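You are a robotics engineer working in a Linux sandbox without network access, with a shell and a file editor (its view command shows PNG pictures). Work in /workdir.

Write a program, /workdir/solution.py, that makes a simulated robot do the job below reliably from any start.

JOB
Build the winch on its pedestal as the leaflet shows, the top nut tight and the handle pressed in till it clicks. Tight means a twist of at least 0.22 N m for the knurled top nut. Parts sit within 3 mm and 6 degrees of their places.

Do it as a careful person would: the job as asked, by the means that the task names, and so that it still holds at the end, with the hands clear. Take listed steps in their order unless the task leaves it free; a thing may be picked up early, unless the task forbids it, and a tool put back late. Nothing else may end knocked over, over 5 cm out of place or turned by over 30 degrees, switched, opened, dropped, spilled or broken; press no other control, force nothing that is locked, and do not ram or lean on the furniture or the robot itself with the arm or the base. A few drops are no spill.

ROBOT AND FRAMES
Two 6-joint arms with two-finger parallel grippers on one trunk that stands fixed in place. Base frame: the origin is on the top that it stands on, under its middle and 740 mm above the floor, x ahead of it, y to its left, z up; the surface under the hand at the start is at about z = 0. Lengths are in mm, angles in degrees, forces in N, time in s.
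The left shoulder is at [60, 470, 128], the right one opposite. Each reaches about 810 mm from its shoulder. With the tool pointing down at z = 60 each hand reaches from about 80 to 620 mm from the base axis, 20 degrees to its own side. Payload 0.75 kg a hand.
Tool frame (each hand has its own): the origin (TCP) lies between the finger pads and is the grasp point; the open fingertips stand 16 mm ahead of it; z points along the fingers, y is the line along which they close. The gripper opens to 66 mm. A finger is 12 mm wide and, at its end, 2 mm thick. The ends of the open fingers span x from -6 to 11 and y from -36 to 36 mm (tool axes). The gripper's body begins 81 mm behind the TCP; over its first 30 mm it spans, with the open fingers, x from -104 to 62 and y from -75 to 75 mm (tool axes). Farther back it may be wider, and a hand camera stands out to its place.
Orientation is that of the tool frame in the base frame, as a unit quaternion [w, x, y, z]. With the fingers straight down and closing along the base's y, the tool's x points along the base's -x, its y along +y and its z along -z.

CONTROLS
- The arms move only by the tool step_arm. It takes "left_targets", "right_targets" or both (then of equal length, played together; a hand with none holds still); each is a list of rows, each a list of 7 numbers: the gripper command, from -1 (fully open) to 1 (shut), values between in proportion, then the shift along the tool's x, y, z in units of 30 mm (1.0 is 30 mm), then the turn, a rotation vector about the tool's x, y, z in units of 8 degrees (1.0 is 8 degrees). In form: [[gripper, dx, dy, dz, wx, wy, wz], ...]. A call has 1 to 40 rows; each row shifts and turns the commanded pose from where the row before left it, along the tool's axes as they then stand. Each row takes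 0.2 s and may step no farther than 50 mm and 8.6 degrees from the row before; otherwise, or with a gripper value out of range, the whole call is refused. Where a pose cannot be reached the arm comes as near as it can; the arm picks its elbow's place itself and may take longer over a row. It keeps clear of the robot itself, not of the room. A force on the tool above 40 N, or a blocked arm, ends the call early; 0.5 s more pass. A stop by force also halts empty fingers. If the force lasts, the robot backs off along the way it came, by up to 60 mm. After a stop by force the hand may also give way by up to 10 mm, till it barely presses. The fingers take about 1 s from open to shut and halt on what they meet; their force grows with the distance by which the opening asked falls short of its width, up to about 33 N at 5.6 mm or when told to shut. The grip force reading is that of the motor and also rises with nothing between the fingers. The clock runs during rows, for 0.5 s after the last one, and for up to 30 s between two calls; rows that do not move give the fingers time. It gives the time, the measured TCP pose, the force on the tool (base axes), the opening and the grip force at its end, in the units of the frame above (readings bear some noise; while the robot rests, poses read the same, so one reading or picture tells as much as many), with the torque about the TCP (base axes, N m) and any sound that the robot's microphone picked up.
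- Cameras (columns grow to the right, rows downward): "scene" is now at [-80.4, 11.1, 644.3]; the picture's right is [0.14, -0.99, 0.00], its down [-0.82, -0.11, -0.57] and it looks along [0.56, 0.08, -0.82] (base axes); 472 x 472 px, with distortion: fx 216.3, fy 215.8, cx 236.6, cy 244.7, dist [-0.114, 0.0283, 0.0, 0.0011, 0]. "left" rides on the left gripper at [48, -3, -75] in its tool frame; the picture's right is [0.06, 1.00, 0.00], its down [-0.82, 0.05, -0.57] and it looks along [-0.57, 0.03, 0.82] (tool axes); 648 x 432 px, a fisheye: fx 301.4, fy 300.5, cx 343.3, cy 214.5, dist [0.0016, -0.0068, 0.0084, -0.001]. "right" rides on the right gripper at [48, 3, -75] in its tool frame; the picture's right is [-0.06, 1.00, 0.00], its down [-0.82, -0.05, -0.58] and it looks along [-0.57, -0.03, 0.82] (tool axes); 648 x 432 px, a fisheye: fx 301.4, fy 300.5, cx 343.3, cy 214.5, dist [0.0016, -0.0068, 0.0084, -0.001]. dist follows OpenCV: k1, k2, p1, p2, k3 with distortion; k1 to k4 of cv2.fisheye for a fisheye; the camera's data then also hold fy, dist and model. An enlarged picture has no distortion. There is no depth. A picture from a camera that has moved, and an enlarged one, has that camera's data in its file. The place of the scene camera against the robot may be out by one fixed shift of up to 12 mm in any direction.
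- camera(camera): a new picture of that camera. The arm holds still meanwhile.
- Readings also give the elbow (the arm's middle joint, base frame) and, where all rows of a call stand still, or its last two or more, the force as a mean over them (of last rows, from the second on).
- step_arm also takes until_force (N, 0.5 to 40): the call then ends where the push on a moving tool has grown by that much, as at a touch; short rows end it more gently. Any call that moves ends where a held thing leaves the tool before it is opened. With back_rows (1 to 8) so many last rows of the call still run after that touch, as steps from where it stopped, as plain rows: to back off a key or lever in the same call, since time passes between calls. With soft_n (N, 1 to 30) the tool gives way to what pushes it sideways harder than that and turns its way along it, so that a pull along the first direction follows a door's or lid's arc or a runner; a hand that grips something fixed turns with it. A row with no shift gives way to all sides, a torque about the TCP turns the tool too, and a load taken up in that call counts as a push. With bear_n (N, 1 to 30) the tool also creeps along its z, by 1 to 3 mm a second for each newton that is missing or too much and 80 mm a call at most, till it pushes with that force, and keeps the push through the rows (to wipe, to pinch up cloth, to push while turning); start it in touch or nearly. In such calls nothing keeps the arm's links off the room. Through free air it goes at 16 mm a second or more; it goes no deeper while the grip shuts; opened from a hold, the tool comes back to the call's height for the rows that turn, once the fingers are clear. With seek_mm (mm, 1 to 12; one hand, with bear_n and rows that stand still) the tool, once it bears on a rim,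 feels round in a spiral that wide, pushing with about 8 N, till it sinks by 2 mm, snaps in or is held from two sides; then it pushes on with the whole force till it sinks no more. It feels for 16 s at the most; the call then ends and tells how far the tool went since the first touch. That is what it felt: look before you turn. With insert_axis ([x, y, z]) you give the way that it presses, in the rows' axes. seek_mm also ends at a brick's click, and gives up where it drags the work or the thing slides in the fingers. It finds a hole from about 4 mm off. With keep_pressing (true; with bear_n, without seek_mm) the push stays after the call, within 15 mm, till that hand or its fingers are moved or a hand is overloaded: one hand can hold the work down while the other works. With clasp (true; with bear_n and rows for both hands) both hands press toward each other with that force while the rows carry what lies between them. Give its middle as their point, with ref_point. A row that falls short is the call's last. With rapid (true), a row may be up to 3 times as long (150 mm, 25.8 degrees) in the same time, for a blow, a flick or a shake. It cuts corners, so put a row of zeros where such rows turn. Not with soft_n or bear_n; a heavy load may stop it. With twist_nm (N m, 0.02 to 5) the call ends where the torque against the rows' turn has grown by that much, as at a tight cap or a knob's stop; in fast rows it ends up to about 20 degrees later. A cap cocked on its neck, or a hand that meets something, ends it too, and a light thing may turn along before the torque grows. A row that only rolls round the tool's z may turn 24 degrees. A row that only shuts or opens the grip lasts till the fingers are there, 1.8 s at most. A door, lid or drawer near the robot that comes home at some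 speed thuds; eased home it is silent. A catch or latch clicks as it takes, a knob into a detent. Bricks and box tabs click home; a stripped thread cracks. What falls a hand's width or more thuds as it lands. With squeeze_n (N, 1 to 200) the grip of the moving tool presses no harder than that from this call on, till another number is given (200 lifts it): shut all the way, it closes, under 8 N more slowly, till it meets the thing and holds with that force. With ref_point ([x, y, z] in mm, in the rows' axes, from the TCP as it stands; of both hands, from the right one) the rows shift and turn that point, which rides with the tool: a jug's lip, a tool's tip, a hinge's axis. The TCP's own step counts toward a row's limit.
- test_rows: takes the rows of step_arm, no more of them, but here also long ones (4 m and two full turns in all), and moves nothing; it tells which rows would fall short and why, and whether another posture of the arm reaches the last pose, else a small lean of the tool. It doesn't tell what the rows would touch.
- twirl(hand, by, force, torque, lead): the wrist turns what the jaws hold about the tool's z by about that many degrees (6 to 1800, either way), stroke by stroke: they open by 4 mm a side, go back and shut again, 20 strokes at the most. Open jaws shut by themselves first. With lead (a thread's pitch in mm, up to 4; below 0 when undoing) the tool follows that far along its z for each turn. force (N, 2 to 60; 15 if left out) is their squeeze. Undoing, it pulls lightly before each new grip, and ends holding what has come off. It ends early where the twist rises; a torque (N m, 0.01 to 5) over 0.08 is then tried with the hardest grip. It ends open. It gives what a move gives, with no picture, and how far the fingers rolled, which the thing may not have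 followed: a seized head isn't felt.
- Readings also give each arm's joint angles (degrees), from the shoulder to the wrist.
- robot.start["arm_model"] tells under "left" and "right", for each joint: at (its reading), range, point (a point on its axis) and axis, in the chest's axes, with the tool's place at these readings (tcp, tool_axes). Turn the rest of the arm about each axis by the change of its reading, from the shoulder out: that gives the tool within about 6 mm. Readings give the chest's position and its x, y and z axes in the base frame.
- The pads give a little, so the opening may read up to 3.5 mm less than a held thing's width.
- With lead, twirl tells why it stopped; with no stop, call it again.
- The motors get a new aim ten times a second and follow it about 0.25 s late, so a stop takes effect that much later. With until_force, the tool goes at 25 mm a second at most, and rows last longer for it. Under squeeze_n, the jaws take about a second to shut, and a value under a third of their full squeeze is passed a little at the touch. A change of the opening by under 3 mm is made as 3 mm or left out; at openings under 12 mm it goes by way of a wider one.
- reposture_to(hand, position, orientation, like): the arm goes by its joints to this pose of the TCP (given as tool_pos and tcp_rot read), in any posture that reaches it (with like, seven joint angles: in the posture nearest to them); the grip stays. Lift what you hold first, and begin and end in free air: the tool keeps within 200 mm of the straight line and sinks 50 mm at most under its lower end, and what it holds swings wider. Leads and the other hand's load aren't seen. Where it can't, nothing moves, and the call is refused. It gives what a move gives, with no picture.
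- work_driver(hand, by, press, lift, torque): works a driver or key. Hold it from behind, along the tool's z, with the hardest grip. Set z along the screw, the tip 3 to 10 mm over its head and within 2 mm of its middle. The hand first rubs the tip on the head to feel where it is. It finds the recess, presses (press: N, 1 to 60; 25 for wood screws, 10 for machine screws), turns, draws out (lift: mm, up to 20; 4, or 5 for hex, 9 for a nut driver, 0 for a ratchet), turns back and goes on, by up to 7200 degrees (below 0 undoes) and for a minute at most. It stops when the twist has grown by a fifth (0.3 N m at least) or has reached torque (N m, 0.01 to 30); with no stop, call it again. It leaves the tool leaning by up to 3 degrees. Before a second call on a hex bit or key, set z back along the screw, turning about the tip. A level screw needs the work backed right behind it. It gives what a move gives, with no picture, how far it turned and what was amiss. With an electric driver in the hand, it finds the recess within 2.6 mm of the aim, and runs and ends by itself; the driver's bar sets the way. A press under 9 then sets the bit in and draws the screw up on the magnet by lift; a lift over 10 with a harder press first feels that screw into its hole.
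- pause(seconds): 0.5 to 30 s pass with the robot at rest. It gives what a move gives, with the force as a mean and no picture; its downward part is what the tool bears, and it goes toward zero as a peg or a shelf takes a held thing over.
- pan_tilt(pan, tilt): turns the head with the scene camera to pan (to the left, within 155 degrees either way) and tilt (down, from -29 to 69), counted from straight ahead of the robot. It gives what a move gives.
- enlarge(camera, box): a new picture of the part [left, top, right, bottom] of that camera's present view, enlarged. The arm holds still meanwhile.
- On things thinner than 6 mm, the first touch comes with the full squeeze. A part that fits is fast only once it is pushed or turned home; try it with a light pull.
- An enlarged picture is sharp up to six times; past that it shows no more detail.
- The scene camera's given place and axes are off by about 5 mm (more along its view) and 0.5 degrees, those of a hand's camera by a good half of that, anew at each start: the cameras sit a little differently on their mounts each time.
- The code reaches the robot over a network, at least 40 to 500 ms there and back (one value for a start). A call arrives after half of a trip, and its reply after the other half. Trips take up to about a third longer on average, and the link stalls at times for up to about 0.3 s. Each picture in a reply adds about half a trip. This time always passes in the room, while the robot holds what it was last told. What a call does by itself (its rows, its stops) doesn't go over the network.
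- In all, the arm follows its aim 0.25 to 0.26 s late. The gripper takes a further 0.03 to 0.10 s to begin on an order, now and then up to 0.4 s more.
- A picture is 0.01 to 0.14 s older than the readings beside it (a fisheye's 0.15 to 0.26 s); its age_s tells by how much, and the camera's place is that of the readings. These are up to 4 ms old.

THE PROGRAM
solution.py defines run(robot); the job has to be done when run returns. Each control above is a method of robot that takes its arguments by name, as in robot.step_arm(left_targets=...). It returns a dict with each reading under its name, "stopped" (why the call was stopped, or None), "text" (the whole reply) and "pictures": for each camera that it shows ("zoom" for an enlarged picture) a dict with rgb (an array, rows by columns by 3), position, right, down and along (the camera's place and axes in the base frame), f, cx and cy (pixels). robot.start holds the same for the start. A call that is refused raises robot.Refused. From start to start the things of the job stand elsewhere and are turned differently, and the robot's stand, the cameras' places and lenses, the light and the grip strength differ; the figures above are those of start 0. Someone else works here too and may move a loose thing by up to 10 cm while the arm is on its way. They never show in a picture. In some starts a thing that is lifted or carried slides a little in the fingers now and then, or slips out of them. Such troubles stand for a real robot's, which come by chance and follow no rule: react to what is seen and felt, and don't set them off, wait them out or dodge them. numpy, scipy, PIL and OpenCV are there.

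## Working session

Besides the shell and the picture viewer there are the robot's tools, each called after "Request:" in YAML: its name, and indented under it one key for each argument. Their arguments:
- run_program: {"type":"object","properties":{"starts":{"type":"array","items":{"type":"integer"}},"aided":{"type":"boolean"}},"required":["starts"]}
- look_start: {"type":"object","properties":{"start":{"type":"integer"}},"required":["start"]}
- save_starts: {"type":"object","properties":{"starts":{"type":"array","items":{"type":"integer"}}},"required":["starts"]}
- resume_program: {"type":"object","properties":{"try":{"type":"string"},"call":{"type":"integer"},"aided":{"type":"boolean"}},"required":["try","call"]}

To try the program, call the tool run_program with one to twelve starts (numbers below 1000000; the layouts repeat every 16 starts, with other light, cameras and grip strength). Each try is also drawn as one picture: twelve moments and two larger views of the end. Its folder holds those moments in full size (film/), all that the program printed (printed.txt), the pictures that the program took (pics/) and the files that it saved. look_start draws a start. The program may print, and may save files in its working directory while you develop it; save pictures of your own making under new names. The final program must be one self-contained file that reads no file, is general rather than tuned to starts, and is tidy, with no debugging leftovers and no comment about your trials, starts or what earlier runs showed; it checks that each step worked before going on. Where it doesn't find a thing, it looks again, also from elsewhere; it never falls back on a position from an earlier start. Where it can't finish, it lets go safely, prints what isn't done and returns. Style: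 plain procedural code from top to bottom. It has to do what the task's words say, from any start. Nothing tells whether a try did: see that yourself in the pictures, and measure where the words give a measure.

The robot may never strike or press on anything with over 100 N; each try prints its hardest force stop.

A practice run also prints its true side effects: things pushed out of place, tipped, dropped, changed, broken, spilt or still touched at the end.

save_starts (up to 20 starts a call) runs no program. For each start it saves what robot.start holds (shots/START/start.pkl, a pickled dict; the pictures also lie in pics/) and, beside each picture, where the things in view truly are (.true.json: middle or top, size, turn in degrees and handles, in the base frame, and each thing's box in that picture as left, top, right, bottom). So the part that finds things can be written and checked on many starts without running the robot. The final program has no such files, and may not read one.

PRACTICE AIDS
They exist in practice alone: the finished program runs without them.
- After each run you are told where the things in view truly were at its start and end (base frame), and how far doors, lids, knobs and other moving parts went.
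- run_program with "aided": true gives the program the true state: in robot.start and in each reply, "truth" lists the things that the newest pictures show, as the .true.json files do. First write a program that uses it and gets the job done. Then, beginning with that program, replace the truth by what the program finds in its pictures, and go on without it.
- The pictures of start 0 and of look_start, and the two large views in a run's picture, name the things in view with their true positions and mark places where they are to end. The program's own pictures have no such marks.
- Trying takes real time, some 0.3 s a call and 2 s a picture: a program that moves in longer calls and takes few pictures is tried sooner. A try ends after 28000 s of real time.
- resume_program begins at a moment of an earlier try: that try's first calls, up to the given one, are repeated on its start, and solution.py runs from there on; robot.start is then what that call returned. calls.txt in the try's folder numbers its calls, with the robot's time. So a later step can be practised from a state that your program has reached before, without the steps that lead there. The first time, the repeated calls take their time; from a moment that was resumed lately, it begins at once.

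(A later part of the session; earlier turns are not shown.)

```bash
cd /workdir && cat src/50_calibrate.py src/55_pedestal.py src/60_parts.py src/65_survey.py
```

```text
# ---------------------------------------------------------------- learning where the hands truly are

def finger_mask(picture):
    """The pixels that the camera's own fingers may cover."""
    mask = np.zeros(picture['rgb'].shape[:2], np.uint8)
    if picture['camera'] in ARM:
        arm = ARM[picture['camera']]
        for side in (-1, 1):
            corners = [(x, side * (picture['width'] / 2 + y), z) for x, y, z in
                       ((-1.9, 0, 16), (8.1, 0, 16), (8.1, 1.5, 16), (-24, 6, -45), (22, 6, -45), (22, 26, -45), (-24, 26, -45))]
            points = np.array([np.linspace(a, b, 8) for a, b in itertools.combinations(corners, 2)]).reshape(-1, 3)
            spots = np.clip(project(picture, carry(inv(arm['eye']), points)), -5000, 5000)
            cv2.fillConvexPoly(mask, cv2.convexHull(spots.astype(np.int32)), 1)
        size = 3 + 2 * int(picture['f'] * arm['eye_doubt'] / 100)
        mask = cv2.dilate(mask, np.ones((size, size), np.uint8))
    return mask


def pedestal_edges(eye, picture=None):
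    plate = np.array([(79.6, 84.6, 19.2), (-79.6, 84.6, 19.2), (-79.6, -84.6, 19.2), (79.6, -84.6, 19.2)])
    edges = [segment(a, b, 20) for a, b in zip(plate, np.roll(plate, -1, 0)) if (eye - (a + b) / 2)[:2] @ (a + b)[:2] < 0]
    edges += [circle(3.45, 20.5, (x, y), 14) for x in (-67, 67) for y in (-72, 72)]
    edges += [circle(3.45, 25, 52 * about(2, a)[:2, 0], 14) for a in (0, -40, 140, 180)]
    edges += [circle(61.9, 24.4, count=50), flanks((15, 85), (15, 165), eye, 14), flanks((18, 28), (18, 47), eye, 3)]
    edges += [circle(radius, 37.6, boss, 13) for boss in BOSSES for radius in (9, 5.14)]
    if eye[2] > POST_TOP + 30:
        edges += [circle(13.73, POST_TOP, count=20), circle(9.65, POST_TOP, count=20), circle(8.39, 181.5, count=20)]
    edges = np.vstack(edges)
    return edges[~behind(edges, eye, 14.4, 20, 175) & ~behind(edges, eye, 17.5, 20, 49)]


def viewing_poses(h, target, width, distances, elevations, rolls=24, azimuths=18):
    """Reachable and clear joint readings from which a hand's camera looks at a point."""
    d, e, a, r = (v.ravel() for v in np.meshgrid(distances, elevations, np.arange(azimuths) * 360 / azimuths,
                                                 np.arange(rolls) * 360 / rolls))
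    cameras = shift(*target) @ about(2, a) @ about(1, -90 - e) @ about(2, r) @ shift(0, 0, -d) @ about(0, -8)
    q = joints_for(h, cameras @ inv(ARM[h]['eye']))
    q = q[joint_room(q) > 6]
    q = q[np.linspace(0, len(q) - 1, min(len(q), 400)).astype(int)]
    return q[clearance(h, q, width, all_obstacles(), ARM[h]['load']) > 30]


def sight_pedestal(h):
    """Finds the pedestal in a new picture and improves the arm's model by it."""
    arm = ARM[h]
    seen = inv(camera_pose(h, arm['q'])) @ JOB['pedestal']
    edges = pedestal_edges(inv(seen)[:3, 3])
    effect = slopes(lambda e: gap(seen, inv(camera_pose(h, arm['q'], e)) @ JOB['pedestal'], (0, 0, 50)), arm['errors'])[1]
    doubt = np.sqrt(np.diag(effect @ inv(arm['knowledge']) @ effect.T))
    angle = (2.2 * norm(doubt[:2]) + 3) / norm(seen[:3, 3])
    picture = snap(h, carry(seen, edges[:, :3]), 8 + 300 * angle)
    seen = inv(picture['pose']) @ JOB['pedestal']
    middle = carry(seen, edges[:, :3].mean(0))
    rolls = np.linspace(-1, 1, 1 + 2 * int(doubt[5] + 0.5)) * 2 * doubt[5] * (doubt[5] >= 0.5)
    guesses = [pose(np.r_[0, 0, 0, middle / norm(middle) * roll]) @ seen for roll in rolls]
    index, slide, _ = slide_to_match(picture, guesses, edges, min(angle * picture['f'], 150))
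    axis = np.cross(middle, middle + np.r_[slide * middle[2] / picture['f'], 0]) / (middle @ middle)
    seen = pose(np.r_[0, 0, 0, np.degrees(axis)]) @ guesses[index]
    x, share, count, told = fit_edges([picture], pedestal_edges, lambda x, _: nudged(seen, x, (0, 0, 50)), np.zeros(6),
                                      [15] * 3 + [3] * 3, (12, 8, 5, 4, 3))
    note('sight', h, doubt, slide, x, share, count)  #D
    note_fit(picture, nudged(seen, x, (0, 0, 50)), pedestal_edges)  #D
    if share < 0.5 or count < 150:
        return False
    spread = 9 * inv(told + 1e-3 * np.eye(6)) + np.diag([0.15, 0.15, 0.3, 0.1, 0.1, 0.1]) ** 2
    arm['sightings'].append((picture['q'], nudged(seen, x, (0, 0, 50)), np.linalg.cholesky(inv(spread)).T))
    fit_arm(h)
    return True


def fit_arm(h):
    """The errors of an arm's readings that best explain all its sightings of the pedestal."""
    arm = ARM[h]
    q, seen, weight = (np.array(v) for v in zip(*arm['sightings']))

    def misses(errors):
        expected = inv(camera_pose(h, q, errors)) @ JOB['pedestal']
        turned = Rotation.from_matrix((expected @ inv(seen))[:, :3, :3]).as_rotvec(degrees=True)
        off = np.c_[carry(expected, (0, 0, 50)) - carry(seen, (0, 0, 50)), turned]
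        return np.r_[np.einsum('nij,nj->ni', weight, off).ravel(), errors / ERROR_SPREAD]
    result = least_squares(misses, arm['errors'], loss='soft_l1', f_scale=2.0)
    arm['errors'], arm['knowledge'] = result.x, result.jac.T @ result.jac + 0.2 * np.diag(ERROR_SPREAD ** -2.0)
    note('arm', h, result.x, np.sqrt(np.mean(result.fun ** 2)))  #D


def calibrate(h):
    """The joint readings are degrees off. Pictures of the pedestal from the most telling postures show by how much."""
    arm = ARM[h]
    centre = carry(JOB['pedestal'], (0, 0, 60))
    options = viewing_poses(h, centre, 66, (240, 310, 400), (35, 50, 65, 80), 12, 12)
    effects = []
    for q in options:
        seen = inv(camera_pose(h, q)) @ JOB['pedestal']
        effect = slopes(lambda e: gap(seen, inv(camera_pose(h, q, e)) @ JOB['pedestal'], (0, 0, 50)), arm['errors'])[1]
        effects.append(effect / np.array([0.3, 0.3, 0.7, 0.25, 0.25, 0.15])[:, None])
    effects = np.array(effects)
    worth = np.zeros(len(options))
    for attempt in range(20):
        if len(arm['sightings']) >= 11:
            return
        gain = np.linalg.slogdet(np.eye(6) + effects @ inv(arm['knowledge']) @ effects.transpose(0, 2, 1))[1]
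        best = (gain * (1 - abs(options - arm['q']).max(1) / 700) + worth).argmax()
        worth[best] = -1e3
        travel(h, options[best])
        sight_pedestal(h)
    if len(arm['sightings']) < 7:
        raise Trouble('the %s camera does not see the pedestal well' % h)


def finger_edges(eye, picture):
    half = picture['width'] / 2
    return np.vstack([segment((a[0], s * (half + a[1]), a[2]), (b[0], s * (half + b[1]), b[2]), count)[1:last]
                      for s in (-1, 1) for a, b, count, last in (((8.1, -0.1, 16), (-1.9, -0.1, 15.9), 14, 13),
                                                                 ((-1.9, -0.1, 15.9), (-18.35, 4.5, -30), 30, 20),
                                                                 ((8.1, 1.5, 16), (15.75, 16, -20), 24, 14))])


def find_fingers(h):
    """Finds the camera's seat on the hand from pictures of the fingers at three openings."""
    arm = ARM[h]
    seen = inv(arm['mount'])
    pictures = []
    for width in (14, 40, 66):
        set_fingers(h, width)
        picture = snap(h, carry(seen, [(0, width / 2 + 10, 20), (0, -width / 2 - 10, 20), (10, 0, -10)]), 15)
        picture['fingers'] = np.zeros(picture['rgb'].shape[:2], np.uint8)
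        pictures.append(picture)
    slide = slide_to_match(picture, [seen], finger_edges(None, picture), 45)[1]
    seen = shift(*slide * seen[2, 3] / picture['f'], 0) @ seen
    x, share, _, _ = fit_edges(pictures, finger_edges, lambda x, _: nudged(seen, x), np.zeros(6), [4] * 3 + [0.15] * 3,
                               (20, 14, 9, 6, 4, 3))
    note('fingers', h, six_of(arm['mount'] @ nudged(seen, x)), share)  #D
    for picture in pictures: note_fit(picture, nudged(seen, x), finger_edges)  #D
    if share > 0.7:
        arm['eye'], arm['eye_doubt'] = inv(nudged(seen, x)), 0.8
    return share > 0.7


def wake_up(robot):
    JOB.clear()
    JOB.update(robot=robot, lens=robot.start['pictures'], head_error=np.eye(4), fixtures=[], things=[], tried=[],
               clicked=False)
    for h in HANDS:
        ARM[h] = dict(errors=np.zeros(15), knowledge=np.diag(ERROR_SPREAD ** -2.0), sightings=[], grip=-1.0,
                      thing=None, load=None, weight=0, bias=np.zeros(6), adrift=True, eye_doubt=7)
    take_readings(robot.start)
    for h, arm in ARM.items():
        arm['mount'] = arm['eye'] = inv(arm['tool']) @ given_pose(JOB['lens'][h])
        arm['aim'] = arm['q'] + droop(h, arm['q'])[0]


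# ---------------------------------------------------------------- finding the pedestal

def top_view(picture, image, xs, ys, z):
    """An image of a picture as seen straight from above on the level z, with rows along x and columns along y."""
    points = np.dstack(np.broadcast_arrays(xs[:, None], ys[None], z))
    return sample(image, pixels(picture, points.reshape(-1, 3)).reshape(len(xs), len(ys), 2))


def find_pedestal():
    """Looks for an orange patch on the mat that has the pedestal's edges. The pedestal stands upright on the top,
    which also shows how far the head's camera is out."""
    xs, ys = np.arange(0, 800, 5.0), np.arange(-600, 600, 5.0)
    for pan, tilt in HEAD_POSES:
        JOB['robot'].pan_tilt(pan=pan, tilt=tilt)
        whole = JOB['lens']['scene'] = snap('scene')
        orange = np.float32(top_view(whole, tones(whole), xs, ys, 20)[..., 1] > 0.15)
        patch = 2 * cv2.blur(orange, (29, 29)) - 3 * cv2.blur(orange, (57, 57))
        for attempt in range(3):
            i, j = np.unravel_index(patch.argmax(), patch.shape)
            patch[max(i - 20, 0):i + 20, max(j - 20, 0):j + 20] = -9
            guess = inv(whole['pose']) @ shift(xs[i], ys[j], 0)
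            picture = snap('scene', carry(guess, np.vstack([circle(135, 20), circle(40, POST_TOP)])[:, :3]), 0)
            guess = inv(picture['pose']) @ shift(xs[i], ys[j], 0)
            guesses = guess @ about(2, np.arange(-90, 90, 2.5))
            edges = pedestal_edges(inv(guess)[:3, 3])
            index, slide, _ = slide_to_match(picture, guesses, edges, 35 * picture['f'] / guess[2, 3])
            seen = shift(*slide * guess[2, 3] / picture['f'], 0) @ guesses[index]
            x, share, count, _ = fit_edges([picture], pedestal_edges, lambda x, _: nudged(seen, x), np.zeros(6),
                                           [10] * 3 + [1] * 3, (10, 7, 5, 4, 3))
            note_fit(picture, nudged(seen, x), pedestal_edges, '%.2f' % share)  #D
            found = picture['pose'] @ nudged(seen, x)
            note('pedestal', xs[i], ys[j], slide, six_of(found), share, count)  #D
            if share > 0.5 and lean_of(found) < 4 and abs(found[2, 3]) < 35:
                JOB['pedestal'] = shift(*found[:2, 3], 0) @ about(2, wrap(2 * heading(found[:, 0])) / 2)
                JOB['head_error'] = shift(*found[:2, 3], 0) @ about(2, heading(found[:, 0])) @ inv(found)
                JOB['head_pose'] = JOB['head_error'] @ whole['pose']
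                JOB['base'] = dict(kind='pedestal', pose=JOB['pedestal'], state='built')
                return
    raise Trouble('the pedestal is not to be seen')


# ---------------------------------------------------------------- the parts' shapes

def height_of(kind):
    return max(z for _, z in KINDS[kind]['section'])


def radius_of(kind):
    return max(r for r, _ in KINDS[kind]['section'])


def grip_point(kind):
    return np.array((BALANCE, 0, 21 + 0.08 * BALANCE) if kind == 'handle' else (0, 0, height_of(kind)), float)


def like_turns(kind, step=15):
    """The turns after which a part looks the same."""
    return np.arange(0, 360, KINDS[kind].get('alike') or step)


def toppled(kind, at):
    return kind != 'handle' and lean_of(at) > 45


def both_sides(half):
    return np.array(half + [(x, -y) for x, y in half[::-1]], float)


def carry_edges(m, edges):
    return np.c_[carry(m, edges[:, :3]), edges[:, 3:6] @ m[:3, :3].T]


def hidden_by(kind, points, eye):
    """Which points the body of a part hides from the eye, all in the part's frame."""
    shape = KINDS[kind]
    if 'body' not in shape:
        body = np.zeros((2000, 700), np.uint8)
        cut = shape['section'] + [(0, 0)] * (shape['section'][0][0] == 0)
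        cut += [(cut[-1][0] - 3, 0), (cut[-1][0] - 8, cut[0][1] - 4)] * (kind in ('drum', 'deep jaw'))
        cv2.fillPoly(body, [np.round(np.array(cut) * 10 + (0, 10)).astype(np.int32)], 1)
        shape['body'] = cv2.erode(body, np.ones((3, 3), np.uint8))
    ray = eye - points[:, :3]
    nearby = np.geomspace(0.4, 130, 30) / norm(ray, axis=1, keepdims=True)
    crossing = (np.linspace(0.5, height_of(kind) - 0.5, 12) - points[:, 2:3]) / (ray[:, 2:] + 1e-9)
    steps = points[:, None, :3] + np.clip(np.hstack([nearby, crossing]), nearby[:, :1], 1)[..., None] * ray[:, None]
    return shape['body'][np.clip(steps[..., 2] * 10 + 10.5, 0, 1999).astype(int),
                         np.clip(norm(steps[..., :2], axis=2) * 10 + 0.5, 0, 699).astype(int)].any(1)


def pocket_edges(pockets, z):
    return [carry_edges(shift(x, y, z) @ about(2, turn), polygon(both_sides(rim), 0))
            for x, y, turn in pockets for rim in POCKET_RIMS]


def part_edges(kind, eye):
    """The edges of a part that can be seen from the eye, in the part's frame."""
    section = KINDS[kind]['section']
    if kind == 'pawl':
        return np.vstack([polygon(both_sides(PAWL_TOP), 14, 0.7), polygon(both_sides(PAWL_SIDE), 13.3, 2.5)])
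    if kind == 'gear':
        tooth = np.array([(12.7, -1.8, 0), (16, -0.72, 0), (16, 0.72, 0), (12.7, 1.8, 0)])
        outline = carry(about(2, np.arange(16) * 22.5), tooth).reshape(-1, 3)[:, :2]
        return np.vstack([polygon(outline, 12, 2), circle(4.25, 12)])
    edges = [circle(r, z, count=int(max(40, 1.5 * r)) if z > 1 else 20) for r, z in section if r > 0]
    edges += [flanks(low, high, eye, int(2 + (high[1] - low[1]) / 3)) for high, low in zip(section, section[1:])
              if high[1] - low[1] > 8 + 0.5 * abs(high[0] - low[0])]
    if kind == 'knob':
        edges = edges[:2] + edges[4:]
    if kind == 'pedestal':
        edges += pocket_edges(BASE_POCKETS, POCKET_TOP) + [circle(r, BOSS_TOP, boss, 30) for boss in BOSSES for r in (9, 5.14)]
        edges += [circle(3.45, 25, 52 * about(2, a)[:2, 0], 20) for a in (0, -40, 140, 180)]
    if kind == 'drum':
        edges += pocket_edges(DRUM_POCKETS, 99)
    if kind == 'feeder':
        edges += [segment((24, s * 8, 4), (49, s * 5.3, 4), 14) for s in (-1, 1)] + [segment((56.5, -5, 8), (56.5, 5, 8), 6)]
    if kind == 'handle':
        edges.append(carry_edges(shift(KNOB, 0, 0), part_edges('knob', eye - (KNOB, 0, 0))))
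        bar = np.vstack([segment(*[(x, side * half, levels[k]) for x, half, *levels in BAR], 40)
                         for side in (-1, 1) for k in (0, 1)])
        facing = (eye - bar[:, :3] - np.outer(eye[0] - bar[:, 0], (0, 0, 0.08)))[:, 1:] * np.repeat(
            [(-1, -1), (-1, 1), (1, -1), (1, 1)], 40, axis=0)
        edges.append(bar[(facing > 0).any(1) & ~hidden_by('knob', bar[:, :3] - (KNOB, 0, 0), eye - (KNOB, 0, 0))])
    edges = np.vstack(edges)
    return edges[~hidden_by(kind, edges, eye)]


def visible_edges(thing, at, eye):
    """Those edges of a thing at this pose that no other part hides; the eye is in the thing's frame."""
    edges = part_edges(thing['kind'], eye)
    for other in [JOB['base']] + JOB['things']:
        if other is not thing and other['state'] != 'lost':
            place = inv(pose_of(other)) @ at
            if len(edges) and norm(place[:2, 3]) < 200:
                edges = edges[~hidden_by(other['kind'], carry(place, edges[:, :3]), carry(place, eye))]
    return edges


def pose_of(thing):
    return hand_pose(thing['hand']) @ ARM[thing['hand']]['holds'] if thing['state'] == 'held' else thing['pose']


def part_blocks(kind, at):
    """A part as obstacles."""
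    x, y, z = at[:3, 3]
    turn = heading(at[:, 0])
    if kind == 'handle':
        balls = part_balls(kind)
        return [block(x, y, r, z + r) for (x, y, z), r in zip(carry(at, balls[:, :3]), balls[:, 3])]
    if toppled(kind, at):
        middle = carry(at, (0, 0, height_of(kind) / 2))
        return [block(*middle[:2], radius_of(kind), middle[2] + radius_of(kind), heading(at[:, 2]), height_of(kind) / 2)]
    if kind == 'pawl':
        return [block(x, y, 4, z + 14, turn, 4.5)]
    section = KINDS[kind]['section']
    blocks = [block(x, y, r, z + top) for r, top in section
              if not any(r1 >= r and top1 >= top and (r1, top1) != (r, top) for r1, top1 in section)]
    if kind == 'drum':
        blocks += [block(*carry(at, (px, py, 0))[:2], 6.7, z + 99, turn, 4.5) for px, py, _ in DRUM_POCKETS]
    if kind == 'feeder':
        blocks.append(block(*carry(at, (38, 0, 0))[:2], 7, z + 9, turn, 13))
    return blocks


def part_balls(kind):
    """Balls that stand for a part in the hand."""
    if kind == 'handle':
        bar = [(x, 0, 21 + 0.08 * x, 10) for x in range(20, KNOB, 12)]
        return np.array([(0, 0, 8, 8), (0, 0, 17, 15)] + bar + [(KNOB, 0, z, 15) for z in range(47, 110, 12)], float)
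    balls = [(*point[:3], 0) for r, z in KINDS[kind]['section'] for point in circle(r, z, count=4 + int(r / 2))]
    balls += [(0, 0, z, 8) for z in range(8, height_of(kind) - 20, 12)]
    return np.array(balls + [(x, 0, 4, 5) for x in (30, 42, 53)] * (kind == 'feeder'), float)


def all_obstacles(without=None):
    return JOB['fixtures'] + [b for thing in JOB['things'] if thing is not without and thing['state'] in ('loose', 'built')
                              for b in part_blocks(thing['kind'], thing['pose'])]


def pedestal_blocks():
    at = JOB['pedestal']
    x, y, turn = *at[:2, 3], heading(at[:, 0])
    return ([block(x, y, 3, 20, turn, 77, 82), block(x, y, 62, 25), block(x, y, 18, 50), block(x, y, 15, POST_TOP)]
            + [block(*carry(at, (*boss, 0))[:2], 9, 37.6) for boss in BOSSES]
            + [block(*carry(at, (px, py, 0))[:2], 6.7, 37.5, turn + pt, 4.5) for px, py, pt in BASE_POCKETS])


# ---------------------------------------------------------------- measuring a part

def picture_of(h, thing, margin=12):
    """An enlarged picture of a thing where it is thought to be."""
    r, top = radius_of(thing['kind']) + margin, height_of(thing['kind'])
    outline = np.vstack([circle(r, z, count=12) for z in (top + margin / 2, -margin / 2)])
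    if thing['kind'] == 'handle':
        outline = np.vstack([outline] + [circle(r, z, (KNOB, 0), 6) for z in (30, 125)])
    if thing['kind'] == 'feeder':
        outline = np.vstack([outline, circle(margin, 5, (55, 0), 6)])
    return snap(h, carry(inv(camera_pose(h, ARM[h]['q'])) @ pose_of(thing), outline[:, :3]), 0)


def measure(pictures, thing, spread, search=0, variants=np.eye(4)[None], pivot=None, within=999):
    """A thing's pose from pictures, and the share of its edges that were met. spread is how far it may be from where
    it is thought to be, along and about its own axes; search (mm) and variants of its pose widen the first look.
    Only edges within so far of its axis count."""
    pivot = grip_point(thing['kind']) if pivot is None else pivot
    spread = np.array(spread, float)
    start = guess = pose_of(thing)

    def changed(x):
        return start @ shift(*pivot) @ pose(x) @ shift(*-np.array(pivot))

    def edges_from(eye, picture=None):
        edges = visible_edges(thing, start, eye)
        return edges[norm(edges[:, :2], axis=1) < within]
    guesses, slides, effects = guess @ variants, [], []
    for picture in pictures if search else ():
        view = inv(picture['pose'])
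        edges = edges_from(carry(inv(guess), picture['pose'][:3, 3]))
        shown = edges[uncovered(picture, pixels(picture, carry(guess, edges[:, :3])))]
        if len(shown) < 20:
            return guess, 0
        middle = shown[:, :3].mean(0)
        index, slide, _ = slide_to_match(picture, view @ guesses, shown if len(variants) == 1 else edges,
                                         search * picture['f'] / carry(view @ guess, middle)[2])
        start, guesses = guesses[index], guesses[index:index + 1]
        slides.append(slide)
        effects.append(slopes(lambda x: pixels(picture, carry(changed(x * spread), middle)), np.zeros(6))[1])
    if search:
        effect = np.vstack(effects)
        start = changed(spread * np.linalg.solve(effect.T @ effect + np.eye(6), effect.T @ np.concatenate(slides)))
    x, share, count, told = fit_edges(pictures, edges_from, lambda x, p: inv(p['pose']) @ changed(x), np.zeros(6),
                                      spread / 4, (9, 6, 4, 3, 3))
    for p in pictures: note_fit(p, inv(p['pose']) @ changed(x), edges_from, '%s %.2f' % (thing['kind'], share))  #D
    note('measure', thing['kind'], gap(guess, changed(x), pivot), share, count)  #D
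    return changed(x), share * (count >= 20)


# ---------------------------------------------------------------- surveying the top

def overview(camera, x_range, y_range, tile):
    """A picture of a stretch of the top as if the camera looked straight down, put together from enlarged ones."""
    at = camera_pose(camera, ARM[camera]['q']) if camera in ARM else JOB['head_pose']
    xs, ys = (np.arange(high, low, -1 / MAP_SCALE) for low, high in (x_range, y_range))
    total, weights = np.zeros((len(xs), len(ys), 3), np.float32), np.zeros((len(xs), len(ys)), np.float32)
    cuts = [np.linspace(0, len(v) - 1, 2 + int(np.ptp(v) / tile)).astype(int) for v in (xs, ys)]
    for (top, bottom), (left, right) in itertools.product(*[zip(cut, cut[1:]) for cut in cuts]):
        corners = [(xs[i], ys[j], 0) for i in (top, bottom) for j in (left, right)]
        picture = snap(camera, carry(inv(at), corners), 3)
        rows, columns = slice(max(top - 30, 0), bottom + 30), slice(max(left - 30, 0), right + 30)
        free = np.uint8(uncovered(picture, np.dstack(np.meshgrid(*map(np.arange, picture['rgb'].shape[1::-1]))), 1))
        layers = np.dstack([picture['rgb'], np.minimum(cv2.distanceTransform(free, cv2.DIST_L1, 3), 30)]).astype(np.float32)
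        layers = top_view(picture, layers, xs[rows], ys[columns], 0)
        fade = [np.minimum(np.minimum(np.arange(n), np.arange(n)[::-1]) + 1, 40) for n in layers.shape[:2]]
        weight = layers[..., 3] * np.outer(*fade)
        total[rows, columns] += layers[..., :3] * weight[..., None]
        weights[rows, columns] += weight
    x, y, z = at[:3, 3]
    return dict(rgb=total / np.maximum(weights, 1e-6)[..., None], fingers=np.uint8(weights < 1e-3), camera=camera,
                pose=shift(x, y, z) @ about(2, -90) @ about(0, 180), f=z * MAP_SCALE,
                cx=(ys[0] - y) * MAP_SCALE, cy=(xs[0] - x) * MAP_SCALE)
```

```bash
cd /workdir && cat src/70_plan.py
```

```text
# ---------------------------------------------------------------- choosing grips

def grip_pose(kind, lean, turn, side=0, beyond=99):
    """The hand's pose in a part's frame: the camera side toward the heading turn, the fingers leaning that way, and
    the middle of as much pad as reaches over the part on the part's axis, unless their ends may go only so far beyond
    that. The handle's bar may be taken from a side."""
    hand = about(1, -lean) @ about(0, 180)
    if kind == 'drum':
        return about(2, turn) @ shift(0, 0, 59) @ hand @ shift(-3, 0, -7)
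    u, v = (w.ravel() for w in np.meshgrid(np.linspace(0, 1, 21), np.linspace(0, 1, 33)))
    pad = np.c_[(1 - u) * (1 - v), u * (1 - v), u * v, (1 - u) * v] @ PAD
    pad = carry(hand, np.insert(pad, 1, 0, axis=1))
    lowest, bite = pad[:, 2].min(), KINDS[kind]['bite']
    middle = np.average(pad[:, 0], weights=(pad[:, 2] < lowest + bite) * (1 - v))
    excess = max((np.sign(lean) * (pad[:, 0] - middle)).max() - beyond, 0)
    top = shift(*grip_point(kind))
    if kind == 'handle':
        top = top @ about(1, -4.5) @ about(0, side) @ shift(0, 0, 6.5)
    return top @ about(2, turn) @ shift(-middle - np.sign(lean) * excess, 0, -bite - excess - lowest) @ hand


def grips_for(kind, leans=None, beyond=99):
    """The grips on a kind of part, each with how much less it is liked than the first."""
    leans = list(dict.fromkeys(leans or KINDS[kind]['leans']))
    grips = [(grip_pose(kind, lean, turn, side, beyond), 0.5 * leans.index(lean)) for lean in leans
             for turn in KINDS[kind].get('turns', (0,)) for side in ((0, 90, -90) if kind == 'handle' else (0,))]
    if kind == 'handle':
        hand, knob = hand_balls(opening_for(kind)), part_balls(kind)[-6:]
        grips = [(grip, dislike) for grip, dislike in grips
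                 if (cdist(knob[:, :3], carry(grip, hand[:, :3])) - hand[:, 3]).min() > 25]
    return grips


def shunned(h, grip):
    """How much less a grip is liked for having failed at this step."""
    return 6 * sum(h == plan['hand'] and np.allclose(grip, plan['grip']) for plan in JOB['tried'])


def opening_for(kind):
    return min(KINDS[kind]['width'] + 11, 66)


def backed_off(kind, hand, distance):
    """A gripping pose drawn back along the way by which the fingers come and go."""
    if kind in ('drum', 'handle'):
        return hand @ shift(0, 0, -distance * (1.5 if kind == 'drum' else 1))
    return shift(0, 0, distance) @ hand


def ease(h, hands, width, obstacles, theirs=()):
    """How well an arm does at each row of hand poses: the clearance and the joints' room, or far below zero."""
    q = joints_for(h, hands)
    room = np.minimum(joint_room(q), (q[..., 2] - 22) / 2).min(1)
    score = np.full(len(q), -99.0)
    ok = (np.nan_to_num(room, nan=-1) > 2) & (np.ptp(q, axis=1).max(1) < 90)
    if ok.any():
        clear = clearance(h, q[ok].reshape(-1, 6), width, obstacles, tips=4, theirs=theirs).reshape(ok.sum(), -1).min(1)
        score[ok] = np.where(clear > 4, np.minimum(clear, 12) + 0.25 * np.minimum(room[ok], 20), clear - 50)
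    return score


def pick_option(h, thing, at, grip):
    """The best way to take a part that lies at this pose with a given grip: the score, and the turn into a like
    pose that the part has to be given in thought."""
    kind = thing['kind']
    spins = about(2, like_turns(kind, 10))
    if toppled(kind, at):
        spins = about(2, [0] if kind == 'pawl' else [0, 180])
        spins = np.vstack([spins] + [shift(0, 0, height_of(kind)) @ about(0, 180) @ spins] * (kind != 'spindle'))
    hands = at @ spins @ grip
    way = [backed_off(kind, hands, d) for d in (0, 15, 35)] + [shift(0, 0, lift_for(kind)) @ hands]
    score = ease(h, np.stack(way, 1), opening_for(kind), all_obstacles(thing))
    return score.max(), spins[score.argmax()]


def lift_for(kind):
    return {'spindle': 55, 'handle': 35}.get(kind, 25)


def built(kind):
    """The topmost part of a kind on the pedestal."""
    return max((thing for thing in [JOB['base']] + JOB['things'] if thing['kind'] == kind and thing['state'] == 'built'),
               key=lambda thing: thing['pose'][2, 3])


def seat_of(step):
    x, y, z, turn = step['seat']
    return built(step['on'])['pose'] @ shift(x, y, z) @ about(2, turn)


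def press_option(h, thing, at, holder_q):
    """The best pose, and its score, in which an arm's shut fingers stand on the head of the handle at this pose
    while the other arm holds its bar."""
    leans, turns = (v.ravel() for v in np.meshgrid((0, 15, -15, 30, -30, 42), np.arange(0, 360, 20)))
    hands = at @ shift(0, 0, height_of('handle')) @ about(2, turns) @ about(1, -leans) @ about(0, 180) @ shift(-3, 0, -16)
    obstacles = all_obstacles(thing) + [b for b in part_blocks('handle', at) if norm(b[:2] - at[:2, 3]) > 40]
    score = ease(h, np.stack([shift(0, 0, z) @ hands for z in (0, 30)], 1), 0, obstacles,
                 arm_balls(OTHER[h], holder_q[None], 20)[0]) - abs(leans) / 8
    return score.max(), hands[score.argmax()]


def place_option(h, thing, step, grip):
    """The best way to put a part in with a given grip: the score, the turn on its seat, and how high to let go."""
    kind = thing['kind']
    obstacles = all_obstacles(thing)
    spins = np.arange(-180, 180, 15) if kind == 'handle' else like_turns(kind)
    seats = seat_of(step) @ about(2, spins)
    hands = seats @ grip
    score, release = np.full(len(hands), -99.0), np.zeros(len(hands))
    for height in step['release']:
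        todo = np.flatnonzero(score < 0)
        if len(todo):
            way = [shift(0, 0, z) @ hands[todo] for z in np.linspace(height, step['clear'] + 14, 2 + int(step['clear'] / 30))]
            way.append(backed_off(kind, way[0], 25))
            score[todo] = ease(h, np.stack(way, 1), KINDS[kind]['width'] + 6, obstacles)
            release[todo] = height
    for k in np.flatnonzero(score > 0) if kind == 'handle' else ():
        pressing = press_option(OTHER[h], thing, seats[k], joints_for(h, hands[k]))[0]
        score[k] = max(score[k] + pressing - abs(spins[k]) / 30, 1) if pressing > 0 else -1
    score = np.where(score > 0, np.maximum(score - 0.2 * release, 0.1), score)
    return score.max(), spins[score.argmax()], release[score.argmax()]


def place_options(thing, step):
    """All the ways in which a hand can put a part in."""
    options = []
    for h in HANDS:
        for grip, dislike in grips_for(thing['kind']):
            score, spin, release = place_option(h, thing, step, grip)
            if score > 0:
                options.append(dict(score=score - dislike - shunned(h, grip), hand=h, grip=grip, seat_spin=spin, release=release))
    return options


def direct_plan(thing, at, places):
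    """The best way to take a part from this pose and put it in with one and the same grip."""
    plans = []
    for place in places:
        score, spin = pick_option(place['hand'], thing, at, place['grip'])
        if score > 0:
            plans.append(dict(place, score=place['score'] + score, spin=spin))
    return max(plans, key=lambda plan: plan['score'], default=None)


def relay_plan(thing, places):
    """A way to set a part down where a hand can take it again and put it in."""
    kind = thing['kind']
    takings, grips = [], grips_for(kind, KINDS[kind]['leans'] + (0, -15, 15, -45) * (kind != 'drum'))
    if toppled(kind, thing['pose']):
        grips = grips_for(kind, TOPPLED_LEANS, carry(thing['pose'], grip_point(kind))[2] - 1.5)
    for h in HANDS:
        options = [(*pick_option(h, thing, thing['pose'], grip), grip) for grip, _ in grips]
        options = [dict(score=score - lean_of(-grip) / 20 - shunned(h, grip), hand=h, grip=grip, spin=spin)
                   for score, spin, grip in options if score > 0]
        takings += sorted(options, key=lambda option: -option['score'])[:4]
    spots = np.array([(x, y, 0, 0) for x in range(140, 520, 25) for y in range(-300, 480, 25)], float)
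    free = distances(spots + (0, 0, 1e4, 0), [b[:6] + [2e4] for b in all_obstacles(thing)]) - radius_of(kind)
    free = np.where(free > 80, 80, free) - 35 * (kind == 'feeder')
    merit = free - 0.25 * np.max([norm(spots[:, :2] - SHOULDER[h][:2], axis=1) for h in HANDS], 0)
    plans, tried = [], []
    for k in np.argsort(-merit):
        if free[k] < 12 or any(norm(spots[k] - other) < 45 for other in tried):
            continue
        tried.append(spots[k])
        for yaw in range(0, int(KINDS[kind].get('alike', 1)), 45):
            at = shift(*spots[k, :3]) @ about(2, yaw)
            onward = direct_plan(thing, at, places)
            for taking in takings if onward else ():
                score, spin = pick_option(taking['hand'], thing, at, taking['grip'])
                if score > 0:
                    plans.append(dict(taking, score=taking['score'] + score + onward['score'], relay=at @ spin))
        if len(tried) >= (4 if plans else 25):
            break
    return max(plans, key=lambda plan: plan['score'], default=None)


def stroke_plan(thing, angle):
    """The grip with which a built part can be turned farthest toward an angle in one stroke, and how far."""
    kind, plans = thing['kind'], []
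    spins = np.sign(angle) * np.arange(0, 360, 10)
    wanted = int(np.ceil(min(abs(angle), 130) / 10))
    for h, (grip, dislike) in itertools.product(HANDS, grips_for(kind)[:1 if kind == 'drum' else None]):
        hands = thing['pose'] @ about(2, spins) @ grip
        score = ease(h, np.stack([hands, backed_off(kind, hands, 25)], 1), opening_for(kind), all_obstacles(thing))
        q = joints_for(h, hands)
        score[(abs(q - np.roll(q, 1, 0)).max(1) > 28) | (abs(q[:, 5]) > 160)] = -1
        for start in range(36 if kind in ('drum', 'nut') else 1):
            ahead = np.minimum.accumulate(np.roll(score, -start)[:wanted + 1])
            count = (ahead > 0).sum() - 1
            if count > 0:
                plans.append(dict(score=3 * count + ahead[count] - dislike - shunned(h, grip), hand=h, grip=grip,
                                  spin=about(2, spins[start]), angle=np.sign(angle) * min(abs(angle), 10 * count)))
    if not plans:
        raise Trouble('no way to turn the %s' % kind)
    return max(plans, key=lambda plan: plan['score'])
```

```bash
cd /workdir && cat src/80_handle.py
```

```text
# ---------------------------------------------------------------- taking and putting

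def face(h, point, distances=(150, 190), elevations=(85, 70, 55), near=None, unlike=()):
    """Takes an open hand to where its camera looks at a point from close by, in a posture near the one given and
    from none of some places."""
    ARM[h]['grip'] = -1.0
    options = viewing_poses(h, point, 66, distances, elevations)
    for eye in unlike:
        options = options[norm(camera_pose(h, options)[:, :3, 3] - eye, axis=1) > 0.5 * distances[0]]
    if not len(options):
        raise Trouble('the %s camera cannot get a look' % h)
    eyes = camera_pose(h, options)[:, :3, 3] - point
    steep = eyes[:, 2] / norm(eyes, axis=1)
    near = ARM[h]['q'] if near is None else near
    travel(h, options[(abs(options - near).max(1) / 100 - 3 * steep + norm(eyes, axis=1) / 200).argmin()])


def examine(h, thing, search):
    """Measures a resting part from where the hand is. Tells whether it is there."""
    alike = KINDS[thing['kind']].get('alike', 0)
    swing = min(alike / 2, 180 if search > 5 else 12)
    spread = [search, search, 3, 0.01, 0.01, 8 if alike else 0.01]
    if thing['kind'] == 'handle' or lean_of(thing['pose']) > 3:
        swing, spread = 0, [search, search, search, 4, 4, 4]
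    found, share = measure([picture_of(h, thing, search + 4)], thing, spread, search,
                           about(2, np.linspace(-swing, swing, 1 + 2 * int(swing / 3))))
    if share > 0.4:
        thing['pose'] = found
    return share > 0.4


def hold(h, thing, holds):
    """Notes what a hand holds, and its pose in the hand's frame."""
    balls = part_balls(thing['kind'])
    ARM[h].update(thing=thing, holds=holds, load=np.c_[carry(holds, balls[:, :3]), balls[:, 3]],
                  weight=KINDS[thing['kind']].get('weight', 0.05))
    thing.update(state='held', hand=h)


def part_with(h, at, state):
    """Notes that a hand no longer holds its part, and where that is."""
    ARM[h]['thing'].update(pose=at, state=state)
    ARM[h].update(thing=None, load=None, weight=0, bias=np.zeros(6))


def open_up(h, kind):
    """Lets go and draws the hand back."""
    set_fingers(h, min(KINDS[kind]['width'] + 9, 66))
    glide(h, backed_off(kind, hand_pose(h), 30), 0.3)


def expect(h, thing, search):
    if not examine(h, thing, search) and thing['state'] == 'loose':
        thing['state'] = 'lost'
        raise Trouble('the %s is not where it was' % thing['kind'])


def grasp(h, thing, plan):
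    """Shuts a hand on a resting part."""
    kind = thing['kind']

    def goal(back=0):
        return backed_off(kind, thing['pose'] @ plan['spin'] @ plan['grip'], back)
    ARM[h]['grip'] = 1 - opening_for(kind) / 33
    travel(h, joints_for(h, goal(30)))
    expect(h, thing, 4)
    glide(h, goal(KINDS[kind]['bite'] + 5))
    settle(h, goal(KINDS[kind]['bite'] + 4), (3, 0, 14), 1.5, 2, tries=3)
    glide(h, goal(1.5))
    settle(h, goal(), (3, 0, 14), 0.7, 0.7, 1.0)
    note('at grip', *DBG['settle'])  #D
    set_fingers(h, 0)
    note('gripped', kind, ARM[h]['width'], ARM[h]['reply'][h + '_finger_force'], gap(goal(), hand_pose(h)))  #D
    if not (-9 if kind == 'handle' else -4.5) < ARM[h]['width'] - KINDS[kind]['width'] < 3.5:
        open_up(h, kind)
        raise Trouble('the fingers did not shut well on the %s' % kind)


def take(h, thing, plan):
    kind = thing['kind']
    park(OTHER[h])
    face(h, carry(thing['pose'], grip_point(kind)), (260, 320) if kind == 'handle' else (150, 190),
         near=joints_for(h, thing['pose'] @ plan['spin'] @ plan['grip']))
    expect(h, thing, 10)
    grasp(h, thing, plan)
    thing['pose'] = thing['pose'] @ plan['spin']
    holds = inv(hand_pose(h)) @ thing['pose']
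    hold(h, thing, shift(0, -carry(holds, grip_point(kind))[1], 0) @ holds)
    glide(h, shift(0, 0, lift_for(kind)) @ hand_pose(h), 0.3)


def check_hold(h, thing):
    """Measures where a part sits in the fingers now."""
    alike = KINDS[thing['kind']].get('alike', 0)
    pads = inv(ARM[h]['holds']) @ shift(3, 0, 10)
    variants = pads @ about(1, np.arange(-12, 13, 2)) @ inv(pads) if thing['kind'] == 'handle' else about(2, [0])
    found, share = measure([picture_of(h, thing, 6)], thing, [3, 3, 3, 3, 3, 3 if alike else 0.01], 3,
                           about(2, np.arange(-10, 12, 2.5)) if thing['kind'] == 'gear' else variants)
    if share > 0.4:
        hold(h, thing, inv(hand_pose(h)) @ found)
    return share


def sight_seat(h, step, seat):
    """A seat as this arm sees it from here, measured by the edges round about it."""
    carrier = built(step['on'])
    point = carry(seat, (0, 0, min(step['clear'], POST_TOP - seat[2, 3])))
    around = np.vstack([circle(30, z, point[:2], 12)[:, :3] for z in (point[2] + 5, point[2] - 15)])
    picture = snap(h, carry(inv(camera_pose(h, ARM[h]['q'])), around), 0)
    found, share = measure([picture], carrier, [4, 4, 3, 0.5, 0.5, 0.5 if carrier is JOB['base'] else 4], 4,
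                           pivot=carry(inv(carrier['pose']), point))
    if share < 0.35:
        return seat
    moved = found @ inv(carrier['pose'])
    return shift(*carry(moved, point) - point) @ seat @ about(2, heading(moved[:, 0]))


def spot(h, thing):
    """The other hand's camera looks from two sides at how a held part stands to the one that it goes over."""
    g, kind = OTHER[h], thing['kind']
    below = built(KINDS[kind]['over'])
    mouth = carry(below['pose'], grip_point(below['kind']))
    top = carry(pose_of(thing), (0, 0, height_of(kind)))[2]
    around = np.vstack([circle(radius_of(kind) + 26, z, mouth[:2], 12)[:, :3] for z in (mouth[2] - 25, top + 6)])
    set_fingers(g, 66)
    options = viewing_poses(g, around.mean(0), 66, np.array((150, 220)) + (top - mouth[2]) / 2, (8, 18, 28, 38), 12)
    rays = camera_pose(g, options)[:, :3, 3] - mouth
    holder = arm_balls(h, ARM[h]['q'][None], ARM[h]['width'])[0]
    cost = np.array([100.0 * ((cdist(mouth + np.outer(np.linspace(0.2, 1, 17), ray), holder[:, :3]) - holder[:, 3]).min() < 25)
                     for ray in rays]) + norm(rays, axis=1) / 100 + rays[:, 2] / 100
    across = abs(np.sin(np.radians(heading(rays)[:, None] - heading(rays))))
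    far = abs(options[:, None] - options).max(2) + abs(options - ARM[g]['q']).max(1)[:, None]
    pictures = []
    for k in np.unravel_index((cost[:, None] + cost + far / 100 - 8 * across).argmin(), across.shape) if len(rays) else ():
        travel(g, options[k])
        picture = snap(g, carry(inv(camera_pose(g, ARM[g]['q'])), around), 0)
        found, share = measure([picture], below, [4, 4, 4, 0.01, 0.01, 0.01], 5)
        if share > 0.4:
            picture['pose'] = below['pose'] @ inv(found) @ picture['pose']
            pictures.append(picture)
    if pictures:
        found, share = measure(pictures, thing, [4, 4, 4, 2, 3, 2 if 'alike' in KINDS[kind] else 0.01], 8,
                               within=radius_of(kind) + 1)
        if share > 0.3:
            hold(h, thing, inv(hand_pose(h)) @ found)


def press_handle(h, thing, seat):
    """The other hand presses on the head of the held handle, harder and harder. Tells whether it clicked."""
    g = OTHER[h]
    arm, tip = ARM[g], (3, 0, 16)
    score, goal = press_option(g, thing, seat, ARM[h]['q'])
    if score < -60:
        raise Trouble('no room to press the handle')
    set_fingers(g, 0)
    travel(g, joints_for(g, shift(0, 0, 35) @ goal))
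    glide(g, shift(0, 0, 19) @ goal)
    settle(g, shift(0, 0, 18) @ goal, tip, 1, 2, 2, 5)
    hover, rest, JOB['clicked'] = arm['aim'], arm['force'][2], False
    for depth in range(4, 110, 4):
        stopped = play(g, [solve_chain(g, shift(0, 0, -depth) @ chain(g, hover)[2])] * 2)
        note('  push', depth, gap(goal, hand_pose(g), tip)[:3], arm['force'], ARM[h]['force'], gap(seat, pose_of(thing))[:3])  #D
        on_rim = gap(goal, hand_pose(g), tip)[2] > 7
        if stopped or JOB['clicked'] or arm['force'][2] - rest > (20 if on_rim else 42):
            break
    play(g, spaced(g, [arm['aim'], hover], 0.3) + [hover] * 2)
    glide(g, shift(0, 0, 45) @ goal)
    return JOB['clicked']


def press_down(h, goal, point, tries=4):
    """Lowers the hand toward a pose, pushing no more than lightly. Returns how far short it stays."""
    arm = ARM[h]
    free = arm['bias']
    rate = slopes(lambda q: carry(hand_pose(h, q), point), arm['q'])[1]
    for attempt in range(tries):
        short = gap(goal, hand_pose(h), point)[2]
        if short < 0.8:
            break
        creep(h, shift(0, 0, max(short - 3, 0)) @ goal, point, np.array([0.5, 0.5, 0.7, 0.8, 0.8, 0.8]))
        wound = rate @ (arm['bias'] - free)
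        arm['bias'] = free + (arm['bias'] - free) * min(1, 2.5 / (norm(wound) + 1e-9))
        note('  press', gap(goal, hand_pose(h), point), wound, ARM[h]['force'])  #D
    short = gap(goal, hand_pose(h), point)[2]
    if short > 1.5:
        arm['bias'] = free
    return short


def slide_down(h, goal, point):
    """Lowers the hand to a pose in stages, easing it on where it sticks. Returns how far short it stays."""
    short = gap(goal, hand_pose(h), point)[2]
    while short > 5:
        stage = shift(0, 0, max(short - 15, 2)) @ goal
        glide(h, stage, 0.15)
        note('  slide', gap(stage, hand_pose(h), point), ARM[h]['reply'][h + '_force'])  #D
        if gap(stage, hand_pose(h), point)[2] > 4 and press_down(h, stage, point) > 4:
            return gap(goal, hand_pose(h), point)[2]
        short = gap(goal, hand_pose(h), point)[2]
    return press_down(h, goal, point)


def put_in(h, thing, step, plan):
    """Brings a held part over its seat, looks, and lowers it; where it does not enter, it tries round about."""
    arm, kind = ARM[h], thing['kind']
    seat = nominal = seat_of(step) @ about(2, plan['seat_spin'])
    entry, mouth = step['entry'], (0, 0, step['clear'] - step['entry'] if kind != 'ring' else 0)

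    def hand_at(height, aside=(0, 0)):
        return shift(*aside, height) @ seat @ inv(arm['holds'])
    travel(h, joints_for(h, hand_at(step['clear'] + 14)))
    depth = max(entry - 5, plan['release']) if kind != 'handle' else 0
    for attempt, aside in enumerate(SEARCH_PATTERN if kind != 'handle' else SEARCH_PATTERN[:1] * 4):
        if attempt in (0, 1, 2, 8) or kind == 'handle':
            if attempt:
                glide(h, hand_at(step['clear'] + 12), 0.3)
            check_hold(h, thing)
            if 'over' in KINDS[kind]:
                settle(h, hand_at(step['clear'] + 9), arm['holds'][:3, 3], 2, 3, 1, 4)
                spot(h, thing)
            else:
                seat = sight_seat(h, step, nominal)
            if step['clear'] > entry:
                settle(h, hand_at(step['clear'] + 10), arm['holds'][:3, 3], 1.5, 3, 1, 4)
                slide_down(h, hand_at(entry + 6), arm['holds'][:3, 3])
        glide(h, hand_at(entry + 4, aside), 0.3)
        point = carry(arm['holds'], mouth)
        settle(h, hand_at(entry + 2.5, aside), point, 0.4, 1.2, 0.7)
        note('over', *DBG['settle'])  #D
        if press_down(h, hand_at(depth, aside), point, 6 + 4 * (kind == 'handle')) < 1.5 or kind == 'handle':
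            if kind != 'handle' or press_handle(h, thing, seat):
                break
    else:
        glide(h, hand_at(step['clear'] + 14), 0.3)
        raise Trouble('the %s does not go in' % kind)
    note('in at attempt', attempt)  #D
    if depth > plan['release'] + 1:
        slide_down(h, hand_at(plan['release'], aside), point)
    part_with(h, nominal, 'built')
    thing['step'] = step
    open_up(h, kind)


def set_down(h, at):
    """Sets what a hand holds down at a resting pose."""
    arm, thing = ARM[h], ARM[h]['thing']
    travel(h, joints_for(h, shift(0, 0, lift_for(thing['kind'])) @ at @ inv(arm['holds'])))
    check_hold(h, thing)
    goal, foot = at @ inv(arm['holds']), arm['holds'][:3, 3]
    glide(h, shift(0, 0, 7 + 2 * at[2, 3]) @ goal, 0.3)
    settle(h, shift(0, 0, 5 + 2 * at[2, 3]) @ goal, foot, 1.5, 1.5, 1, 5)
    slide_down(h, shift(0, 0, -1) @ goal, foot)
    part_with(h, shift(*(pose_of(thing) - at)[:2, 3], 0) @ at, 'loose')
    open_up(h, thing['kind'])


# ---------------------------------------------------------------- checking and turning built parts

def turn_in_thought(thing, angle):
    """Notes that a built part, with what it carries, has turned about its axis."""
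    change = thing['pose'] @ about(2, angle) @ inv(thing['pose'])
    for other in JOB['things']:
        if other is thing or other['state'] == 'built' and other['step']['on'] == thing['kind']:
            other['pose'] = change @ other['pose']


def inspect(h, thing):
    """Tells whether a built part is on its seat, and notes how it is turned there."""
    kind, seat = thing['kind'], thing['pose']
    point, eyes = carry(seat, grip_point(kind)), []
    for attempt in range(4):
        if attempt or kind in ('drum', 'handle'):
            face(h, point, (260, 320) if kind == 'handle' else (170, 220), (75, 60, 45), unlike=eyes)
        eyes.append(camera_pose(h, ARM[h]['q'])[:3, 3])
        seen = examine(h, thing, 6 if kind == 'drum' else 4)
        off, thing['pose'] = gap(seat, thing['pose']), seat
        note('inspect', kind, seen, off)  #D
        if seen and norm(off[:3]) < 5:
            turn_in_thought(thing, off[5] * (kind in ('drum', 'feeder', 'handle')))
            return True
    return False


def stroke(thing, angle, lead=0, **options):
    """Grips a built part and turns it toward an angle, following a thread's lead. Returns the hand, how far it
    turned, and whether it was stopped."""
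    plan = stroke_plan(thing, angle)
    note_plan(thing, plan)  #D
    h, seat = plan['hand'], thing['pose']
    park(OTHER[h])
    try:
        grasp(h, thing, plan)
    except Trouble:
        JOB['tried'].append(plan)
        raise
    finally:
        axis, thing['pose'] = thing['pose'], seat
    start, angles = hand_pose(h), np.linspace(0, plan['angle'], 2 + int(abs(plan['angle']) / 5))[1:]
    way = shift(0, 0, lead * angles / 360) @ axis @ about(2, angles) @ inv(axis) @ start
    stopped = follow(h, joints_for(h, way), 0.5, 2, **options)
    turned = gap(start, hand_pose(h))[5]
    note('stroke', thing['kind'], plan['angle'], turned, stopped, ARM[h]['force'], ARM[h]['reply'][h + '_moment'])  #D
    turn_in_thought(thing, turned)
    open_up(h, thing['kind'])
    return h, turned, bool(stopped)


def turn_to(thing, wanted):
    """Turns a built part till its pictures show that it heads this way on the pedestal."""
    share = KINDS[thing['kind']]['alike'] / 360
    for attempt in range(8):
        angle = wrap((wanted - heading((inv(JOB['pedestal']) @ thing['pose'])[:, 0])) / share) * share
        if abs(angle) < 1.5 + 0.3 * attempt:
            return
        if not inspect(stroke(thing, angle)[0], thing):
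            raise Trouble('the %s is not seen on its seat' % thing['kind'])
    raise Trouble('the %s does not turn to its place' % thing['kind'])


def tighten(nut):
    """Screws the nut down, stroke by stroke, till the twist stops the hand and stops it again at once."""
    stops = 0
    for attempt in range(40):
        h, turned, stopped = stroke(nut, -40 if stops else -130, THREAD_LEAD, twist_nm=NUT_TWIST)
        height = max(nut['pose'][2, 3] + THREAD_LEAD * turned / 360, NUT_TIGHT)
        nut['pose'] = shift(0, 0, height - nut['pose'][2, 3]) @ nut['pose']
        stops = stops + 1 if stopped else 0
        if stops > 1 and abs(turned) < 20:
            nut['pose'] = shift(0, 0, NUT_TIGHT - height) @ nut['pose']
            if inspect(h, nut):
                return
    raise Trouble('the nut does not get tight')


# ---------------------------------------------------------------- the steps

def ways_in(thing, step):
    """The ways in which a hand can put a part in. The drum is turned if its pocket is out of reach."""
    places, carrier = place_options(thing, step), built(step['on'])
    for angle in [sign * size for size in range(20, 180, 15) for sign in (1, -1)] * (not places and step['on'] == 'drum'):
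        turn_in_thought(carrier, angle)
        best = max([place['score'] for place in place_options(thing, step)], default=0)
        turn_in_thought(carrier, -angle)
        if best > 6:
            turn_to(carrier, heading((inv(JOB['pedestal']) @ carrier['pose'])[:, 0]) + angle)
            return place_options(thing, step)
    return places


def fit_part(step):
    """Takes a part of the step's kind, by way of a better place if need be, and puts it on its seat."""
    kind = step['kind']
    for attempt in range(3):
        loose = [thing for thing in JOB['things'] if thing['kind'] == kind and thing['state'] == 'loose']
        if not loose:
            raise Trouble('no %s is to be seen' % kind)
        places = ways_in(loose[0], step)
        plans = [(direct_plan(thing, thing['pose'], places), thing) for thing in loose]
        if not any(plan for plan, _ in plans):
            plans = [(relay_plan(thing, places), thing) for thing in loose[:2]]
        if not any(plan for plan, _ in plans):
            raise Trouble('no way to bring the %s in' % kind)
        plan, thing = max((p for p in plans if p[0]), key=lambda p: p[0]['score'])
        note_plan(thing, plan)  #D
        h = plan['hand']
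        JOB['tried'].append(plan)
        take(h, thing, plan)
        if 'relay' in plan:
            set_down(h, plan['relay'])
            JOB['tried'].pop()
            continue
        put_in(h, thing, step, plan)
        if not inspect(h, thing):
            thing['state'] = 'lost'
            raise Trouble('the %s is not on its seat' % kind)
        return
    raise Trouble('no way to bring the %s in' % kind)
```

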